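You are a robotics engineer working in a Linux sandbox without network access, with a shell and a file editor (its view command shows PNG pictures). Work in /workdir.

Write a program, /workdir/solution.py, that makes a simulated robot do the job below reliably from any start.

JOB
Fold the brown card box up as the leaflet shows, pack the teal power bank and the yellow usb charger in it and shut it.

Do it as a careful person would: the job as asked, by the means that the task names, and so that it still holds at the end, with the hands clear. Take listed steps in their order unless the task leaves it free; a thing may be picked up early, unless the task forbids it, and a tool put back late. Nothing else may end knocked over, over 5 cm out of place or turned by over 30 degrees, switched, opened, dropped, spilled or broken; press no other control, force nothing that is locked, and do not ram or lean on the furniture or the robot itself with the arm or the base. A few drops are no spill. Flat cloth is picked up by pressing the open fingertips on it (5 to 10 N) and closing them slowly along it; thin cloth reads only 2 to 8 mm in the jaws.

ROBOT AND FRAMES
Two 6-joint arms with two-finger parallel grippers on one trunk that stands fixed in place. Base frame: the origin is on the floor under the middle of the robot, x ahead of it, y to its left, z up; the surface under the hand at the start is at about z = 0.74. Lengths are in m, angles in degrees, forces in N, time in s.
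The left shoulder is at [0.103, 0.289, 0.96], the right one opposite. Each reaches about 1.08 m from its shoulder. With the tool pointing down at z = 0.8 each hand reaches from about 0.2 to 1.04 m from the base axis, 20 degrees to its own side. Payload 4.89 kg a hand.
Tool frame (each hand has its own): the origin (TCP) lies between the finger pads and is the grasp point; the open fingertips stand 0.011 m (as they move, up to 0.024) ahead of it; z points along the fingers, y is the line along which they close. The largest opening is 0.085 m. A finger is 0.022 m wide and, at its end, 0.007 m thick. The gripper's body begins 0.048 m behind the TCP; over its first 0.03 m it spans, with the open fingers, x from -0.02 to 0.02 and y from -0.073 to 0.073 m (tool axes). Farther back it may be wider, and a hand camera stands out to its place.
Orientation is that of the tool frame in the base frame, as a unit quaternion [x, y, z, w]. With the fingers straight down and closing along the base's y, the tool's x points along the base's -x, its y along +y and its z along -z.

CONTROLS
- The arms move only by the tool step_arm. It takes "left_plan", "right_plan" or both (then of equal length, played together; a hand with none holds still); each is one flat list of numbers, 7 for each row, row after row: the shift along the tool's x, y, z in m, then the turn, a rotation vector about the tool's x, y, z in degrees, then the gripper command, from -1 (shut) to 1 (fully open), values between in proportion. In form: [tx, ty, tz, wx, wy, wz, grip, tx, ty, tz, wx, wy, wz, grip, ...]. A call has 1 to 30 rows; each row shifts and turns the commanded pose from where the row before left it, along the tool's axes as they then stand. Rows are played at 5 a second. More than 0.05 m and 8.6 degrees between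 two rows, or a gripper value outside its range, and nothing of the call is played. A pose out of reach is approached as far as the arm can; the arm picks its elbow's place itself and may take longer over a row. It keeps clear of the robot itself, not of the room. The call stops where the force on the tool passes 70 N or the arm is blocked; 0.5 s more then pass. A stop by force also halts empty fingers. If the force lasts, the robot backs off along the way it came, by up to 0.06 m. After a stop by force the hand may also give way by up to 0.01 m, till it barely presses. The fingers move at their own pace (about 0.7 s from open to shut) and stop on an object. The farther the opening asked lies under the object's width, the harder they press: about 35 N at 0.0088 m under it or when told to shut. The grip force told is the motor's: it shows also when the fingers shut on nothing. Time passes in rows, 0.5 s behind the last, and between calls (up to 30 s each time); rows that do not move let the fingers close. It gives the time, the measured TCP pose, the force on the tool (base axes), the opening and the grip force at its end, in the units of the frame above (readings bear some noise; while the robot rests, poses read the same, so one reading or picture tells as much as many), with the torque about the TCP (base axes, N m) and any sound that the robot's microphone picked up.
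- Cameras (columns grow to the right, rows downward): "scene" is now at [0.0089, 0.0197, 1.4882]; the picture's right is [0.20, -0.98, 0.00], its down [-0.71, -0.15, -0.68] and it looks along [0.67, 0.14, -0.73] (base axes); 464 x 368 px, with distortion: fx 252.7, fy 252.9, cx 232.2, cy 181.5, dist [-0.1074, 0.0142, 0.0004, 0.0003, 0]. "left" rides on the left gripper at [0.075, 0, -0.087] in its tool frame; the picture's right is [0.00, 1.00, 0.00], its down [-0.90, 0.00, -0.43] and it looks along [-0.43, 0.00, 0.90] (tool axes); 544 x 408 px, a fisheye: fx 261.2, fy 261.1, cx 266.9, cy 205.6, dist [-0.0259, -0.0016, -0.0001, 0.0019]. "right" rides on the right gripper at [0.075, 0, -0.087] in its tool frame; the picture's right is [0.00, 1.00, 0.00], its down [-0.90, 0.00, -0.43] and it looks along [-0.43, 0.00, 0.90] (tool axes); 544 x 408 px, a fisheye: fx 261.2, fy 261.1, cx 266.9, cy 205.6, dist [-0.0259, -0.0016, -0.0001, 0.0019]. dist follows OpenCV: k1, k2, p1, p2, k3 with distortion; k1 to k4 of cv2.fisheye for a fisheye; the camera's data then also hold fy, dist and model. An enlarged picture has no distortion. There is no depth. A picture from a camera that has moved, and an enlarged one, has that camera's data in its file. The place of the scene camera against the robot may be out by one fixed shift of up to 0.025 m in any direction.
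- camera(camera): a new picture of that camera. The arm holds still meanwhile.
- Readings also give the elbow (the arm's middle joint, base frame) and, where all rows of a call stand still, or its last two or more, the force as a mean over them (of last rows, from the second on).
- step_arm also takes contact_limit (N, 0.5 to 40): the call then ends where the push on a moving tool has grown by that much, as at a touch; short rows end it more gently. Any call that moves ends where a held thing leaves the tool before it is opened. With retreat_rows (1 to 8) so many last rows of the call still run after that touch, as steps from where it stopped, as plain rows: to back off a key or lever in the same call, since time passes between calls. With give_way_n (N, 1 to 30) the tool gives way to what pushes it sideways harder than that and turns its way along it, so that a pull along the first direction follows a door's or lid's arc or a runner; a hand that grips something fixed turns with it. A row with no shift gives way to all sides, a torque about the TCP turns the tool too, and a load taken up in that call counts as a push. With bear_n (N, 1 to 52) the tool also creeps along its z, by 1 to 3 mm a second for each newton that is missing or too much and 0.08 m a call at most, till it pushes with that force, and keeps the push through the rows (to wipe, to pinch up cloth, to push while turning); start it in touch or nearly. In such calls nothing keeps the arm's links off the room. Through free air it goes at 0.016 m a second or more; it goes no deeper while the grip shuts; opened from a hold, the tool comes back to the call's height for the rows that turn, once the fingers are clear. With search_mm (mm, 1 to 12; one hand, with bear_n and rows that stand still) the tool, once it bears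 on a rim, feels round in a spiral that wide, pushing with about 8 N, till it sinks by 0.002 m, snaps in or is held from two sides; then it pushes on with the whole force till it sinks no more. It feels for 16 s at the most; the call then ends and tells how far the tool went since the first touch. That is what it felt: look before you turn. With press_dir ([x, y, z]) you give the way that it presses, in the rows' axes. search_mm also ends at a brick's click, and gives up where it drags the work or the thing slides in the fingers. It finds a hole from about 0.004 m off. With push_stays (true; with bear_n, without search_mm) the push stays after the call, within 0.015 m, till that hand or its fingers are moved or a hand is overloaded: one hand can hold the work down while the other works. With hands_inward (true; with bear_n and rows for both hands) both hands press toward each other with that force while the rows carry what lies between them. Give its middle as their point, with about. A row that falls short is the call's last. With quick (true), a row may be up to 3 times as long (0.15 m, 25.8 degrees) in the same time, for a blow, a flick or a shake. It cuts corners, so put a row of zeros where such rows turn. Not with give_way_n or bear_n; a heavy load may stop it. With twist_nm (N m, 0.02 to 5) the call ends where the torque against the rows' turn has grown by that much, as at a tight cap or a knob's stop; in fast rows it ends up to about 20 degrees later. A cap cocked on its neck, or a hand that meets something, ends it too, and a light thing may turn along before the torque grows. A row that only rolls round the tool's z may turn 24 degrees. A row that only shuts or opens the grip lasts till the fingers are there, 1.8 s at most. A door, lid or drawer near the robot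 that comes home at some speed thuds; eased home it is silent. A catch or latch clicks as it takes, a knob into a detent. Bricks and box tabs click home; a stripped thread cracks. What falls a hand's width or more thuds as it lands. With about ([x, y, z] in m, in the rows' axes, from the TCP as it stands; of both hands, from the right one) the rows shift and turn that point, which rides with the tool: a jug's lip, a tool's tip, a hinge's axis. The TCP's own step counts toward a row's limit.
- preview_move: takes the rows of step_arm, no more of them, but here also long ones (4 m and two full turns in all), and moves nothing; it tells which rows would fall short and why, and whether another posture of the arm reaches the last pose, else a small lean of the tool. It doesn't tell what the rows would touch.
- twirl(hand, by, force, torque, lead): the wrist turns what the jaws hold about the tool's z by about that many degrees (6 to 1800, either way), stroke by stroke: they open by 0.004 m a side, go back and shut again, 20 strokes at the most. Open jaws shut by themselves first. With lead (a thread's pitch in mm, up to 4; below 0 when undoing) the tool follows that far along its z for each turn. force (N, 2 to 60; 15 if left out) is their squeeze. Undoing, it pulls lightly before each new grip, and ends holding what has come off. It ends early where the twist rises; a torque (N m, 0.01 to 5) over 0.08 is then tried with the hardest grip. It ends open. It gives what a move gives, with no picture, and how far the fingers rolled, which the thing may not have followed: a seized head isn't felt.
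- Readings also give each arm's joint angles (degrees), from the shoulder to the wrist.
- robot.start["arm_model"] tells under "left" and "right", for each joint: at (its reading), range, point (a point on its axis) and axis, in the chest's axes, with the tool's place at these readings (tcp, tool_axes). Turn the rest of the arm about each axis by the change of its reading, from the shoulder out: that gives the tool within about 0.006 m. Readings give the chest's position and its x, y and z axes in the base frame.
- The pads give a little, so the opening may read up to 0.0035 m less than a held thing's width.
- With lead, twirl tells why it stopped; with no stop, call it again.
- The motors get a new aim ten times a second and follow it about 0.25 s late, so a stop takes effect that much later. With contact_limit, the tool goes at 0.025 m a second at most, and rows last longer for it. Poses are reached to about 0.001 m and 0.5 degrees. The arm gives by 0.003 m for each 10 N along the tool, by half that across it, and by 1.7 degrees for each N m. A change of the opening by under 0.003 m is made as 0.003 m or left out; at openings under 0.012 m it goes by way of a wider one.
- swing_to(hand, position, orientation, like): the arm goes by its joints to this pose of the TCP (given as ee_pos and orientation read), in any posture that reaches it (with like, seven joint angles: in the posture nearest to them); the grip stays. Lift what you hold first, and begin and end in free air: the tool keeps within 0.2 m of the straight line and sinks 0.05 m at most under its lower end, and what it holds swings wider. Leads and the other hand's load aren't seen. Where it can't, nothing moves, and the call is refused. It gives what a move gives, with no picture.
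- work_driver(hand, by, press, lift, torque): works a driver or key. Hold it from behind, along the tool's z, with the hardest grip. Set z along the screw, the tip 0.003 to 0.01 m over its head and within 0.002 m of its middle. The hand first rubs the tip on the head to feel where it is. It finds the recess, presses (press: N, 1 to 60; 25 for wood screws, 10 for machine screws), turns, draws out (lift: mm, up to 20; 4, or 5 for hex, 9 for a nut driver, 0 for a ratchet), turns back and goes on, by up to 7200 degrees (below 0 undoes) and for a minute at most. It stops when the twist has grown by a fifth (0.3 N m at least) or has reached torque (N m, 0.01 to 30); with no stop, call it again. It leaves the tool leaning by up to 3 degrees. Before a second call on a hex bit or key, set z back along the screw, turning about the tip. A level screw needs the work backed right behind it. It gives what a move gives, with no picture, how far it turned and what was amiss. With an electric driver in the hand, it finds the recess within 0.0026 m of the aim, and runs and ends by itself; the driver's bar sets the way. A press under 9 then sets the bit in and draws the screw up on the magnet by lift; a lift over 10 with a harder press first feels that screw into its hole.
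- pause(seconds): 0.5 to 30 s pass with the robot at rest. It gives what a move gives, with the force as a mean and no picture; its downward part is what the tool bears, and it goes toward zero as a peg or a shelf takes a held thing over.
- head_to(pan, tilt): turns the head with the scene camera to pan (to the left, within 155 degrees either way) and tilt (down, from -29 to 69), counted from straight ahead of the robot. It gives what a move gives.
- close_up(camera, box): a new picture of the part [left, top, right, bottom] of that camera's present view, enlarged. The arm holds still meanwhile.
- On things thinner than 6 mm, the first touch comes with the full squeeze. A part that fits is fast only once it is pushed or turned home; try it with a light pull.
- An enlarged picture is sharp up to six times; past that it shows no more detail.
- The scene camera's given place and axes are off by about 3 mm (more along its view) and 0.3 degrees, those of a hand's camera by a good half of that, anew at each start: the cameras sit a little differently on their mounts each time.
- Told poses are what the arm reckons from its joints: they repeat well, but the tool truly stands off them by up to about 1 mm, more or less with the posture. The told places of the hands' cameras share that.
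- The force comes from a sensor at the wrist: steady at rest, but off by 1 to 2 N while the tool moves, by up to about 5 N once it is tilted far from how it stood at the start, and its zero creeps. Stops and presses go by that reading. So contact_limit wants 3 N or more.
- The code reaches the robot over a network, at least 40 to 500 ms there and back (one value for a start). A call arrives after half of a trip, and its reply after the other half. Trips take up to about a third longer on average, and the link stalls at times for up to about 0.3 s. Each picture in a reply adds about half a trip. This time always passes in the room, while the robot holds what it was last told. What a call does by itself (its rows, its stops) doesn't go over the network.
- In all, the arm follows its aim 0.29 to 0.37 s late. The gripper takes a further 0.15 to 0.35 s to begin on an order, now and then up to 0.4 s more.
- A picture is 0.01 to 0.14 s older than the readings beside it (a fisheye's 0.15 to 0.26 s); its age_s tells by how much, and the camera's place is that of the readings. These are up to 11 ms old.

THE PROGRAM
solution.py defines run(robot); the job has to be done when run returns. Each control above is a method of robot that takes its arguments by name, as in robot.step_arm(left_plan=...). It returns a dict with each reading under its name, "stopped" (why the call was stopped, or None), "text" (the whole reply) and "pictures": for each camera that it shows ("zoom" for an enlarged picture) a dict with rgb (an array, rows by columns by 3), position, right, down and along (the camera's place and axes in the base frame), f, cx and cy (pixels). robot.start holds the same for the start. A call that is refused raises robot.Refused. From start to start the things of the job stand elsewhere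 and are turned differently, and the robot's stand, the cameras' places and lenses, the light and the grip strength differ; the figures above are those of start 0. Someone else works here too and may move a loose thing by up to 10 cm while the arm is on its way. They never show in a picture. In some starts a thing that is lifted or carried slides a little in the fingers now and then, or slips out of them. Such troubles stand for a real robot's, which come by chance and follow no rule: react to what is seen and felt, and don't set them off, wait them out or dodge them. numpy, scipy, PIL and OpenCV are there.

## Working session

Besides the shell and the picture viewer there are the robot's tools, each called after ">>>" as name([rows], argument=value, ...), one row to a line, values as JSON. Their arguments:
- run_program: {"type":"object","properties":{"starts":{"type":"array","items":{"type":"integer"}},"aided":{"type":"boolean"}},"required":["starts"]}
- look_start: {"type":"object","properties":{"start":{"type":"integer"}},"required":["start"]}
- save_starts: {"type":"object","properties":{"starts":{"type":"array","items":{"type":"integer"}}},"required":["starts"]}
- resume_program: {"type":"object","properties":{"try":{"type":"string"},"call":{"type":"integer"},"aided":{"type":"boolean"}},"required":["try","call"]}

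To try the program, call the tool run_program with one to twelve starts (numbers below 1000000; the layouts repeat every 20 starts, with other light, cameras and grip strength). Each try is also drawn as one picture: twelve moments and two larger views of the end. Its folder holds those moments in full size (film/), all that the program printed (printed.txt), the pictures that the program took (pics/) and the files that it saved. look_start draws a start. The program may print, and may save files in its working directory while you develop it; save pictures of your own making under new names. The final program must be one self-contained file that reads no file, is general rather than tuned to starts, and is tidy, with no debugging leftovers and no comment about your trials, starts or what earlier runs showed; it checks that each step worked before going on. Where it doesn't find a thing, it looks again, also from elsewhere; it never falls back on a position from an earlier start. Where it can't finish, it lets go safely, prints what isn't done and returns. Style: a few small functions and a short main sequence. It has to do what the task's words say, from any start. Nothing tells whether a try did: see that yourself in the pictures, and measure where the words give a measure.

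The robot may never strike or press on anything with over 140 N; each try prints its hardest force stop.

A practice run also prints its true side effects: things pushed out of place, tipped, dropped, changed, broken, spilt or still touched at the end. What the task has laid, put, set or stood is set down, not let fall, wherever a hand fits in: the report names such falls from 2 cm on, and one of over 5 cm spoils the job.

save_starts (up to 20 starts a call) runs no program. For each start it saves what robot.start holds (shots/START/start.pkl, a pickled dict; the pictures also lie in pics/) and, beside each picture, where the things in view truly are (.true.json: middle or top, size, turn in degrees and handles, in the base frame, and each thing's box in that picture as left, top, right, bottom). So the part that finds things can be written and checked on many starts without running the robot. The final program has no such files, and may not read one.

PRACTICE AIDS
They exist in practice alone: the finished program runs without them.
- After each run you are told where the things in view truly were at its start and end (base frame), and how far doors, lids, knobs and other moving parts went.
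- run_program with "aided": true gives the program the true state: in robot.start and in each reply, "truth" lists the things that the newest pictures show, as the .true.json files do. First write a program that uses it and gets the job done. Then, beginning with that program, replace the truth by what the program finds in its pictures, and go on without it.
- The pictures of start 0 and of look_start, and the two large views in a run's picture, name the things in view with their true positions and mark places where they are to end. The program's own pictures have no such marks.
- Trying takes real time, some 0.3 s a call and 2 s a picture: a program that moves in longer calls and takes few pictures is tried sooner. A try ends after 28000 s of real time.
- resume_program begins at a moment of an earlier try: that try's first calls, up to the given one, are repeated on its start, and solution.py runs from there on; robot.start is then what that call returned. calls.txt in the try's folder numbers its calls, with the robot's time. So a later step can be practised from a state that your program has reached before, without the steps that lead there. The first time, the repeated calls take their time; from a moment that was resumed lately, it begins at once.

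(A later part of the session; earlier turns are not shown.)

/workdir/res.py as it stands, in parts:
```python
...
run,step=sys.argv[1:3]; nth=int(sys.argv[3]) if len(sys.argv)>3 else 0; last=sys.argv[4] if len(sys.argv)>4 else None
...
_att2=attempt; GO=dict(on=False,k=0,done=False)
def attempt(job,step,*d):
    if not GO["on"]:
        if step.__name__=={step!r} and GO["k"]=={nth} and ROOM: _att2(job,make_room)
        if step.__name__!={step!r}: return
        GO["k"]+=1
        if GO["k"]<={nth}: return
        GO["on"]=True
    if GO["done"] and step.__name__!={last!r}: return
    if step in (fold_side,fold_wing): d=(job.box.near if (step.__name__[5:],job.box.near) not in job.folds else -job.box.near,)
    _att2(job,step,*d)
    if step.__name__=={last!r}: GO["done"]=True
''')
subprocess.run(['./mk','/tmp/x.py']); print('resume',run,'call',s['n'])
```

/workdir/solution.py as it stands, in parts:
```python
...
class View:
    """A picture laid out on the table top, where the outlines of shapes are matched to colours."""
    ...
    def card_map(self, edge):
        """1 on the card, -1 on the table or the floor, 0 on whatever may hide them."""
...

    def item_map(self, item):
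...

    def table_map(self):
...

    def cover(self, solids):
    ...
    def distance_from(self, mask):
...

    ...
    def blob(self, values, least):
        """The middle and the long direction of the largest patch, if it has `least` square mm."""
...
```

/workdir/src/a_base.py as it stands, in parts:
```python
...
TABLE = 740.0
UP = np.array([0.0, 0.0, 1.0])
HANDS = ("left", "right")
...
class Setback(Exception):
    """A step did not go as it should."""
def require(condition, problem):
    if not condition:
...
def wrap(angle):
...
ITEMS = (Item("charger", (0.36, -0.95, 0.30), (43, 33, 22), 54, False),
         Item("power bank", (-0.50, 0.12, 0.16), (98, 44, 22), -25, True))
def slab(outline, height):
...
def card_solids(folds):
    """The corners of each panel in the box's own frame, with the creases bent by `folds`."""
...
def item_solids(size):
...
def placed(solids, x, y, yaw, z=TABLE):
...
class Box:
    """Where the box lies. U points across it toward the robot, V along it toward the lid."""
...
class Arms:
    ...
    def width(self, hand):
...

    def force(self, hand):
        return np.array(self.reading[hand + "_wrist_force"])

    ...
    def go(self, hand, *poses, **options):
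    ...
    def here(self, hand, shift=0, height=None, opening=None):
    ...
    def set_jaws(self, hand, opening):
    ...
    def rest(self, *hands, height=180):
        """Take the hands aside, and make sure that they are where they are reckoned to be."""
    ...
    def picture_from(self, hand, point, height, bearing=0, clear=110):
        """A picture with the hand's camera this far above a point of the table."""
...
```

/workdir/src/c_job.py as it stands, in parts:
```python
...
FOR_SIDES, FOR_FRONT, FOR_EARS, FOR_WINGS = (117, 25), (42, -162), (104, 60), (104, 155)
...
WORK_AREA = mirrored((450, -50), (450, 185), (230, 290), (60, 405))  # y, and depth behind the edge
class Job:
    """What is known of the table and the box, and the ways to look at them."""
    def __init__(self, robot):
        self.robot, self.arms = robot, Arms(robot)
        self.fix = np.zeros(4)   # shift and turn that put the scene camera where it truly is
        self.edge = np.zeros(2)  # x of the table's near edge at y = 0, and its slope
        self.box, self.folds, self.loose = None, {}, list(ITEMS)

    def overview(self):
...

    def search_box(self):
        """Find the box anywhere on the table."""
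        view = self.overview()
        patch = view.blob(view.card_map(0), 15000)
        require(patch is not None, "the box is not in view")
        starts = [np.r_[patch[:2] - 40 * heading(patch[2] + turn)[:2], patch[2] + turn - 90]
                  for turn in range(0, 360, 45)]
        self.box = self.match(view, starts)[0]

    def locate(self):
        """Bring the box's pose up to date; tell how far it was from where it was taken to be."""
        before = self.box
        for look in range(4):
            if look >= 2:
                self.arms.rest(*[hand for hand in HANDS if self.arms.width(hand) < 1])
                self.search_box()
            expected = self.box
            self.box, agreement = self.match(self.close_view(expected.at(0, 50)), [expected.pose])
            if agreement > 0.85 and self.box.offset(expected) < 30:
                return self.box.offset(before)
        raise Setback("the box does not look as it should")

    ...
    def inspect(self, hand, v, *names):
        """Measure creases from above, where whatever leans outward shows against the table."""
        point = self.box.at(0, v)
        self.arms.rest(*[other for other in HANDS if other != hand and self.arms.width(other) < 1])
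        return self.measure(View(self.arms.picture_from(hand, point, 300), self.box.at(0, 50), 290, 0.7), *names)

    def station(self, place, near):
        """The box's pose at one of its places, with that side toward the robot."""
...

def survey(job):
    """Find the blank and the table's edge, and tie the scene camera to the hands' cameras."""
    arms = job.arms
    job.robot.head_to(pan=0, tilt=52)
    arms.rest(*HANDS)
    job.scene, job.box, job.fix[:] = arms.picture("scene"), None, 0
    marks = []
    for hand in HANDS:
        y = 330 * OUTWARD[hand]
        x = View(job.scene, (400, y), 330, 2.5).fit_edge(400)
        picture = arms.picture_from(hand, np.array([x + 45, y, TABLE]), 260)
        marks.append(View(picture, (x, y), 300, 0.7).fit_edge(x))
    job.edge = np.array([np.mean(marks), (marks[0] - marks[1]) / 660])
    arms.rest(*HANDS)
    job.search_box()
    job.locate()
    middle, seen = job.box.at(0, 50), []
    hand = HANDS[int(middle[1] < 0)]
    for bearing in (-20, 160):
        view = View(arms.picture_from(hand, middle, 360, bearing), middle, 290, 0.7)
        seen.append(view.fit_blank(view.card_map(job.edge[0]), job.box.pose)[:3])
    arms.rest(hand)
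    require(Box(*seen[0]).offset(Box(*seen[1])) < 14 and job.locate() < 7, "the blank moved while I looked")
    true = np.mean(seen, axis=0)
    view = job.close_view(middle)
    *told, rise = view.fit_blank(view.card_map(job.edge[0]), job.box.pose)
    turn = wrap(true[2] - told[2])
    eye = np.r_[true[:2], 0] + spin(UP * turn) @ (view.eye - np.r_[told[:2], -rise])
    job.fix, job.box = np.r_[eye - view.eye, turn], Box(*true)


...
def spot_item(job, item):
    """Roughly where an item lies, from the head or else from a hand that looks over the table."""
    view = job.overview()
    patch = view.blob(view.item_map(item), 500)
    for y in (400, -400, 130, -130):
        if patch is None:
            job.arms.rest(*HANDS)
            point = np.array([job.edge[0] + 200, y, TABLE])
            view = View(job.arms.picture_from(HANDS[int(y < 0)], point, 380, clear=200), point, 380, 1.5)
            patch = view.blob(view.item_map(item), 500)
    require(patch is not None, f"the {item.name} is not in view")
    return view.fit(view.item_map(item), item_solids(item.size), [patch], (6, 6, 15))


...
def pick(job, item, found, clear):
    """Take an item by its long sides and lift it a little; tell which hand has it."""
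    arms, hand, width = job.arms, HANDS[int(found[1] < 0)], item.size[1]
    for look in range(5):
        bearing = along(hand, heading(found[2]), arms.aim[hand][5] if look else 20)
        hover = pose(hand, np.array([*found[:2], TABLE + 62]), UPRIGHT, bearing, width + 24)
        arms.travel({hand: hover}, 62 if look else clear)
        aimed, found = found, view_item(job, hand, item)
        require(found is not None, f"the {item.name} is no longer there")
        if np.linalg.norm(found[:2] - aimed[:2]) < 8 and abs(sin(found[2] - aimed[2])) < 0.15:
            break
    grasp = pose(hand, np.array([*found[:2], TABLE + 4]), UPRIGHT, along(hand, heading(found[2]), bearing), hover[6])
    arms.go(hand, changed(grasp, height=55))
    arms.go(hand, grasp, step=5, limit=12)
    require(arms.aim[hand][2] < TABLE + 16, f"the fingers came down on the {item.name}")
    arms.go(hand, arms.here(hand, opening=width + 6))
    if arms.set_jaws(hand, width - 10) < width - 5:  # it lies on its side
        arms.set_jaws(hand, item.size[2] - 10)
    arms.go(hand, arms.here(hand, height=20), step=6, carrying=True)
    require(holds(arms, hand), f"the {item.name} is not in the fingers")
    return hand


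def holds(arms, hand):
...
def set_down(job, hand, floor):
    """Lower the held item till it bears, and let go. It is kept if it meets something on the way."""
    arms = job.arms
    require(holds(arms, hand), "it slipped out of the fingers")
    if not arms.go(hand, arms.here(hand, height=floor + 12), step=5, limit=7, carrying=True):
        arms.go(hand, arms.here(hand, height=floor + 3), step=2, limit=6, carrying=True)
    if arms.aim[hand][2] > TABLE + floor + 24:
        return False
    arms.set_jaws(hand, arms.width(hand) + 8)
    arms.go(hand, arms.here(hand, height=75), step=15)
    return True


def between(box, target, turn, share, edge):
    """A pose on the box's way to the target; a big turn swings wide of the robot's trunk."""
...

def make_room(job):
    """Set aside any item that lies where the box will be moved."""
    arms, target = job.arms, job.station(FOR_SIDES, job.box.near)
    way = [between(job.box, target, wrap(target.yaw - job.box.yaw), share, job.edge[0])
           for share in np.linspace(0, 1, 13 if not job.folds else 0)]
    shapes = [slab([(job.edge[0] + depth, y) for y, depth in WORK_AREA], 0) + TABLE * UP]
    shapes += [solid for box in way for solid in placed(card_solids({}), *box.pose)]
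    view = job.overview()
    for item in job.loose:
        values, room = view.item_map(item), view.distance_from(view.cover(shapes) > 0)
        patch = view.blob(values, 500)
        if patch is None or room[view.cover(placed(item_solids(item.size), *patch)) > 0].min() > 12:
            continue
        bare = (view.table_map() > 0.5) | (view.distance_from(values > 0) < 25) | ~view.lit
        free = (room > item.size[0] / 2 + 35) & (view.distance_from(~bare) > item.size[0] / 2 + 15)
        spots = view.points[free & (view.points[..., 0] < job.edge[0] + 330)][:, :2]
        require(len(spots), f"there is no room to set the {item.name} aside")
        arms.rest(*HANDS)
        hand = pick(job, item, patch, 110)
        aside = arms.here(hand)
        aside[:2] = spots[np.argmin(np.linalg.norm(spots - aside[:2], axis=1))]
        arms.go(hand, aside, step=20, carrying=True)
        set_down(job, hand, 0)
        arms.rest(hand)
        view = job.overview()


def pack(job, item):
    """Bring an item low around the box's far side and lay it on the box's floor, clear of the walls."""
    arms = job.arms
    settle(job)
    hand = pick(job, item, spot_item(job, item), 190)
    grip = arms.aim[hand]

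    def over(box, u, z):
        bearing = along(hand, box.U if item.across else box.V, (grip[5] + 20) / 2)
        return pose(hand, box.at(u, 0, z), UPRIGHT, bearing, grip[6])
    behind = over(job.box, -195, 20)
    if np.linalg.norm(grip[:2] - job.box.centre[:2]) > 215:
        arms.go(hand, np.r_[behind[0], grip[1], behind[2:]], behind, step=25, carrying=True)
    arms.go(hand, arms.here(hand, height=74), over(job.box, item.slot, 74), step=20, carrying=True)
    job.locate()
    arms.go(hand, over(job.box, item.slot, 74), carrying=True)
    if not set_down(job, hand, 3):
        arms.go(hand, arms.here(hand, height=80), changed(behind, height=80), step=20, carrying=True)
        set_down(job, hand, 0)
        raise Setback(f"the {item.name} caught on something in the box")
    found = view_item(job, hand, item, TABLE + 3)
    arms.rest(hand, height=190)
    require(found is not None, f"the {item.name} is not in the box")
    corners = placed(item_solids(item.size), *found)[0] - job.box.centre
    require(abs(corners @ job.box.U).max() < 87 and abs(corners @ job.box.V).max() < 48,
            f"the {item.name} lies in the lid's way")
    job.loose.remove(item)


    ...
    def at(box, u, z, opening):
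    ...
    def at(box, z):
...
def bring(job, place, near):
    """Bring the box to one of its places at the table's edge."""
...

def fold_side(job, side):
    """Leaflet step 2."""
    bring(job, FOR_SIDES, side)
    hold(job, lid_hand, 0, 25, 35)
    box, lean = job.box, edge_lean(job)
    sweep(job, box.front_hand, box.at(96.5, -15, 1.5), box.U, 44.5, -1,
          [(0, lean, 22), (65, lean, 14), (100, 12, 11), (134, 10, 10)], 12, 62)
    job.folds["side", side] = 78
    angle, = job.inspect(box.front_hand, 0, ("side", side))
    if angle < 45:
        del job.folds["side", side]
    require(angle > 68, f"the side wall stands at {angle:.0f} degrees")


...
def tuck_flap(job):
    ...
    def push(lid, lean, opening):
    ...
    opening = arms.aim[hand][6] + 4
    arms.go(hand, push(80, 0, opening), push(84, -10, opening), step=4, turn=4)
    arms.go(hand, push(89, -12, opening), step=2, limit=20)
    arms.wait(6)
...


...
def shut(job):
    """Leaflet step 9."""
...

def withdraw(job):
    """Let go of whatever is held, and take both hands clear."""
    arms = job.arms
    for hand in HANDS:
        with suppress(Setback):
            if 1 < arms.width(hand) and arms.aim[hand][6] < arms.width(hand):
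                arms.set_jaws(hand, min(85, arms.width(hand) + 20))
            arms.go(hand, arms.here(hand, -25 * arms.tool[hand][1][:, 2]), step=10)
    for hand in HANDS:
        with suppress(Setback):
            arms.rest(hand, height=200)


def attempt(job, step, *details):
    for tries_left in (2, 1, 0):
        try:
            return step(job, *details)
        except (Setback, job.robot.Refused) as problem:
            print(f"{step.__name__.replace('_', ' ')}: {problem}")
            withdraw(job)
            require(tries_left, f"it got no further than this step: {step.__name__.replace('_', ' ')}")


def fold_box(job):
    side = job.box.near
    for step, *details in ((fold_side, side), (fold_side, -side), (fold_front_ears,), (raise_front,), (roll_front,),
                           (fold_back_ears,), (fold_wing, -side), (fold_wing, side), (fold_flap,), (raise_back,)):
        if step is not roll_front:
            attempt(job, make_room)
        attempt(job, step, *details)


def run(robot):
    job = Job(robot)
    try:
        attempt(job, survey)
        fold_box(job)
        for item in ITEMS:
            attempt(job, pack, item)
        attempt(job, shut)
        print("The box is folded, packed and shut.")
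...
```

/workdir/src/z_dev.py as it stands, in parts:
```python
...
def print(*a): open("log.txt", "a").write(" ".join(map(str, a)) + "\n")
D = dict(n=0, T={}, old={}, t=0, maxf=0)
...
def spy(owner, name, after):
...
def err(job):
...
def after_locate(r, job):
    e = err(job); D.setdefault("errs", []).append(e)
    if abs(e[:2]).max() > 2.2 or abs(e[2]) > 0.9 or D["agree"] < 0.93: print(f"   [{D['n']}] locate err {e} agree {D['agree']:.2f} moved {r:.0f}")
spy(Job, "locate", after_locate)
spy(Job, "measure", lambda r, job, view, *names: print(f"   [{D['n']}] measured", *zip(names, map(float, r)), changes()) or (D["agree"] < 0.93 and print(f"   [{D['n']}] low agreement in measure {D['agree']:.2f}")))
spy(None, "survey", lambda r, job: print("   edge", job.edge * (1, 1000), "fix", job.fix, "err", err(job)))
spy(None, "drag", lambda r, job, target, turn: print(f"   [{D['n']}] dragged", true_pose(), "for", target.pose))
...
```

```bash
cd /workdir; cp -r src old/src_038; python3 - <<'P'
s=open('src/c_job.py').read()
def rep(old,new):
    global s
    assert s.count(old)==1,(s.count(old),old)
    s=s.replace(old,new)

rep('''        self.box, self.folds, self.loose = None, {}, list(ITEMS)
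''','''        self.scene, self.box, self.folds = None, None, {}
        self.loose, self.carrier = list(ITEMS), None
''')
rep('''    def search_box(self):
        """Find the box anywhere on the table."""
        view = self.overview()
        patch = view.blob(view.card_map(0), 15000)
        require(patch is not None, "the box is not in view")
''','''    def views(self):
        """The table as the head sees it and then, if both are free, as the hands see it."""
        yield self.overview()
        for y in (130, -130, 400, -400) if len(self.arms.shut_hands()) == 2 else ():
            hand, point = HANDS[int(y < 0)], np.array([self.edge[0] + 200, y, TABLE])
            self.arms.rest(*HANDS)
            picture = self.arms.picture_from(hand, point, 380, clear=200)
            self.arms.rest(hand)
            yield View(picture, point, 380, 1.5)

    def search(self, name, colour_map, least):
        """Look from one place after another for a patch of a colour; give that view and the patch."""
        for view in self.views():
            patch = view.blob(colour_map(view), least)
            if patch is not None:
                return view, patch
        raise Setback(f"the {name} is nowhere to be seen")

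    def search_box(self):
        """Find the box anywhere on the table."""
        view, patch = self.search("box", lambda view: view.card_map(0), 15000)
''')
rep('''                self.arms.rest(*[hand for hand in HANDS if self.arms.width(hand) < 1])
''','''                self.arms.rest(*self.arms.shut_hands())
''')
rep('''        self.arms.rest(*[other for other in HANDS if other != hand and self.arms.width(other) < 1])
''','''        self.arms.rest(*[other for other in self.arms.shut_hands() if other != hand])
''')
rep('''def survey(job):
    """Find the blank and the table's edge, and tie the scene camera to the hands' cameras."""
''','''def survey(job):
    """Find the table's edge and the blank."""
''')
rep('''    job.search_box()
    job.locate()
    middle, seen = job.box.at(0, 50), []
    hand = HANDS[int(middle[1] < 0)]
''','''    job.search_box()
    calibrate(job)


def calibrate(job):
    """Correct the scene camera's place so that it sees the flat blank where a hand's camera does."""
    arms = job.arms
    arms.rest(*HANDS)
    job.locate()
    middle, seen = job.box.at(0, 50), []
    hand = HANDS[int(middle[1] < 0)]
''')
rep('''"the blank moved while I looked")''','''"the blank has been moved")''')
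rep('''    job.fix, job.box = np.r_[eye - view.eye, turn], Box(*true)
''','''    job.fix, job.box = job.fix + np.r_[eye - view.eye, turn], Box(*true)
''')
rep('''    """Roughly where an item lies, from the head or else from a hand that looks over the table."""
    view = job.overview()
    patch = view.blob(view.item_map(item), 500)
    for y in (400, -400, 130, -130):
        if patch is None:
            job.arms.rest(*HANDS)
            point = np.array([job.edge[0] + 200, y, TABLE])
            view = View(job.arms.picture_from(HANDS[int(y < 0)], point, 380, clear=200), point, 380, 1.5)
            patch = view.blob(view.item_map(item), 500)
    require(patch is not None, f"the {item.name} is not in view")
''','''    """Roughly where an item lies."""
    view, patch = job.search(item.name, lambda view: view.item_map(item), 500)
''')
rep('''    arms.go(hand, arms.here(hand, height=20), step=6, carrying=True)
    require(holds''','''    job.carrier = hand
    arms.go(hand, arms.here(hand, height=20), step=6, carrying=True)
    require(holds''')
rep('''    arms.set_jaws(hand, arms.width(hand) + 8)
    arms.go(hand, arms.here(hand, height=75), step=15)
''','''    arms.set_jaws(hand, arms.width(hand) + 8)
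    job.carrier = None
    arms.go(hand, arms.here(hand, height=75), step=15)
''')
a=s.index('def make_room(job):'); b=s.index('def pack(job, item):')
s=s[:a]+'''def set_aside(job, item, patch, view, room):
    """Move an item to the nearest bare spot that is well out of the box's way."""
    arms = job.arms
    bare = (view.table_map() > 0.5) | (view.distance_from(view.item_map(item) > 0) < 25) | ~view.lit
    free = (room > item.size[0] / 2 + 35) & (view.distance_from(~bare) > item.size[0] / 2 + 15)
    spots = view.points[free & (view.points[..., 0] < job.edge[0] + 330)][:, :2]
    require(len(spots), f"there is no room to set the {item.name} aside")
    arms.rest(*HANDS)
    hand = pick(job, item, patch, 110)
    aside = arms.here(hand)
    aside[:2] = spots[np.argmin(np.linalg.norm(spots - aside[:2], axis=1))]
    arms.go(hand, aside, step=20, carrying=True)
    require(set_down(job, hand, 0), f"the {item.name} does not reach the table")
    arms.rest(hand)


def make_room(job):
    """Set aside any item that lies where the box will be moved."""
    target = job.station(FOR_SIDES, job.box.near)
    way = [between(job.box, target, wrap(target.yaw - job.box.yaw), share, job.edge[0])
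           for share in np.linspace(0, 1, 0 if job.folds else 13)]
    shapes = [slab([(job.edge[0] + depth, y) for y, depth in WORK_AREA], 0) + TABLE * UP]
    shapes += [solid for box in way for solid in placed(card_solids({}), *box.pose)]
    for _ in range(5):
        view = job.overview()
        room = view.distance_from(view.cover(shapes) > 0)
        patches = [(item, view.blob(view.item_map(item), 500)) for item in job.loose]
        blocking = [(item, patch) for item, patch in patches if patch is not None and
                    np.any(room[view.cover(placed(item_solids(item.size), *patch)) > 0] <= 12)]
        if not blocking:
            return
        set_aside(job, *blocking[0], view, room)
    raise Setback("the items stay in the box's way")


'''+s[b:]
rep('''def fold_side(job, side):''','''def fetch_blank(job):
    """Leaflet step 1: lay the blank along the table's edge, and sharpen the camera's aim there."""
    bring(job, FOR_SIDES, job.box.near)
    calibrate(job)


def fold_side(job, side):''')
rep('''    arms.go(hand, push(80, 0, opening), push(84, -10, opening), step=4, turn=4)
''','''    arms.go(hand, push(80, 0, opening), step=4, turn=4)
    arms.go(backer, arms.here(backer, box.V * 60 + UP * 10), step=15)
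    arms.go(hand, push(84, -10, opening), step=4, turn=4)
''')
a=s.index('def withdraw(job):')
s=s[:a]+'''def withdraw(job):
    """Set down or let go of whatever is held, and take both hands clear."""
    arms, carrier, job.carrier = job.arms, job.carrier, None
    for hand in HANDS:
        with suppress(Setback, job.robot.Refused):
            if hand == carrier and holds(arms, hand):
                arms.go(hand, arms.here(hand, height=3), step=5, limit=7)
            if arms.width(hand) > max(1, arms.aim[hand][6]):
                arms.set_jaws(hand, min(85, arms.width(hand) + 20))
            arms.go(hand, arms.here(hand, -25 * arms.tool[hand][1][:, 2]), step=10)
    for hand in HANDS:
        with suppress(Setback, job.robot.Refused):
            arms.rest(hand, height=200)


def attempt(job, step, *details):
    """Try a step up to three times; tell whether it worked."""
    for _ in range(3):
        try:
            step(job, *details)
            return True
        except (Setback, job.robot.Refused) as problem:
            print(f"Setback in {step.__name__}: {problem}.")
            withdraw(job)
    return False


def plan(side):
    """The leaflet's steps, with the packing before the last. `side` is the side that faces the robot."""
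    return [("lay the blank at the table's edge", fetch_blank),
            ("raise one side wall", fold_side, side),
            ("raise the other side wall", fold_side, -side),
            ("fold the front ears in", fold_front_ears),
            ("raise the front wall", raise_front),
            ("roll the inner wall into its slots", roll_front),
            ("fold the back ears in", fold_back_ears),
            ("raise one wing of the lid", fold_wing, -side),
            ("raise the other wing", fold_wing, side),
            ("raise the lid's flap", fold_flap),
            ("raise the back wall", raise_back),
            *[(f"pack the {item.name}", pack, item) for item in ITEMS],
            ("shut the lid", shut)]


def run(robot):
    job = Job(robot)
    if not attempt(job, survey):
        print("Nothing is done: the blank or the table's edge was not found.")
        return
    steps = plan(job.box.near)
    for done, (_, step, *details) in enumerate(steps):
        has_room = step in (roll_front, pack, shut) or attempt(job, make_room)
        if not (has_room and attempt(job, step, *details)):
            print("Not done: " + "; ".join(name for name, *_ in steps[done:]) + ".")
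            return
    print("The box is folded, packed and shut.")
'''
open('src/c_job.py','w').write(s)

s=open('src/a_base.py').read()
rep('''    def force(self, hand):''','''    def shut_hands(self):
        return [hand for hand in HANDS if self.width(hand) < 1]

    def force(self, hand):''')
open('src/a_base.py','w').write(s)

s=open('src/z_dev.py').read()
rep('''spy(None, "survey", lambda r, job: print("   edge", job.edge * (1, 1000), "fix", job.fix, "err", err(job)))''',
    '''spy(None, "calibrate", lambda r, job: print("   edge", job.edge * (1, 1000), "fix", job.fix, "err", err(job)) or D.__setitem__("errs", []))''')
rep('''    if abs(e[:2]).max() > 2.2 or''','''    open("errs.txt", "a").write(f"{D['n']} {job.box.pose} {e} {D['agree']:.2f}\\n")
    if abs(e[:2]).max() > 3.2 or''')
rep("abs(e[2]) > 0.9","abs(e[2]) > 1.1")
open('src/z_dev.py','w').write(s)

s=open('res.py').read()
s=s.replace("if step.__name__!={step!r}: return\n","if step.__name__!={step!r}: return True\n").replace('if GO["k"]<={nth}: return\n','if GO["k"]<={nth}: return True\n').replace("!={last!r}: return\n","!={last!r}: return True\n").replace("    _att2(job,step,*d)\n    if step.__name__=={last!r}: GO[\"done\"]=True\n","    ok=_att2(job,step,*d)\n    if step.__name__=={last!r}: GO[\"done\"]=True\n    return ok\n")
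open('res.py','w').write(s)
P
./mk; python3 -m pyflakes solution.py 2>/dev/null | head; grep -n "def calibrate" -A22 src/c_job.py
```

```text
119:def calibrate(job):
120-    """Correct the scene camera's place so that it sees the flat blank where a hand's camera does."""
121-    arms = job.arms
122-    arms.rest(*HANDS)
123-    job.locate()
124-    middle, seen = job.box.at(0, 50), []
125-    hand = HANDS[int(middle[1] < 0)]
126-    for bearing in (-20, 160):
127-        view = View(arms.picture_from(hand, middle, 360, bearing), middle, 290, 0.7)
128-        seen.append(view.fit_blank(view.card_map(job.edge[0]), job.box.pose)[:3])
129-    arms.rest(hand)
130-    require(Box(*seen[0]).offset(Box(*seen[1])) < 14 and job.locate() < 7, "the blank has been moved")
131-    true = np.mean(seen, axis=0)
132-    view = job.close_view(middle)
133-    *told, rise = view.fit_blank(view.card_map(job.edge[0]), job.box.pose)
134-    turn = wrap(true[2] - told[2])
135-    eye = np.r_[true[:2], 0] + spin(UP * turn) @ (view.eye - np.r_[told[:2], -rise])
136-    job.fix, job.box = job.fix + np.r_[eye - view.eye, turn], Box(*true)
137-
138-
139-# ---------------------------------------------------------------- the two items
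140-
141-def spot_item(job, item):
```

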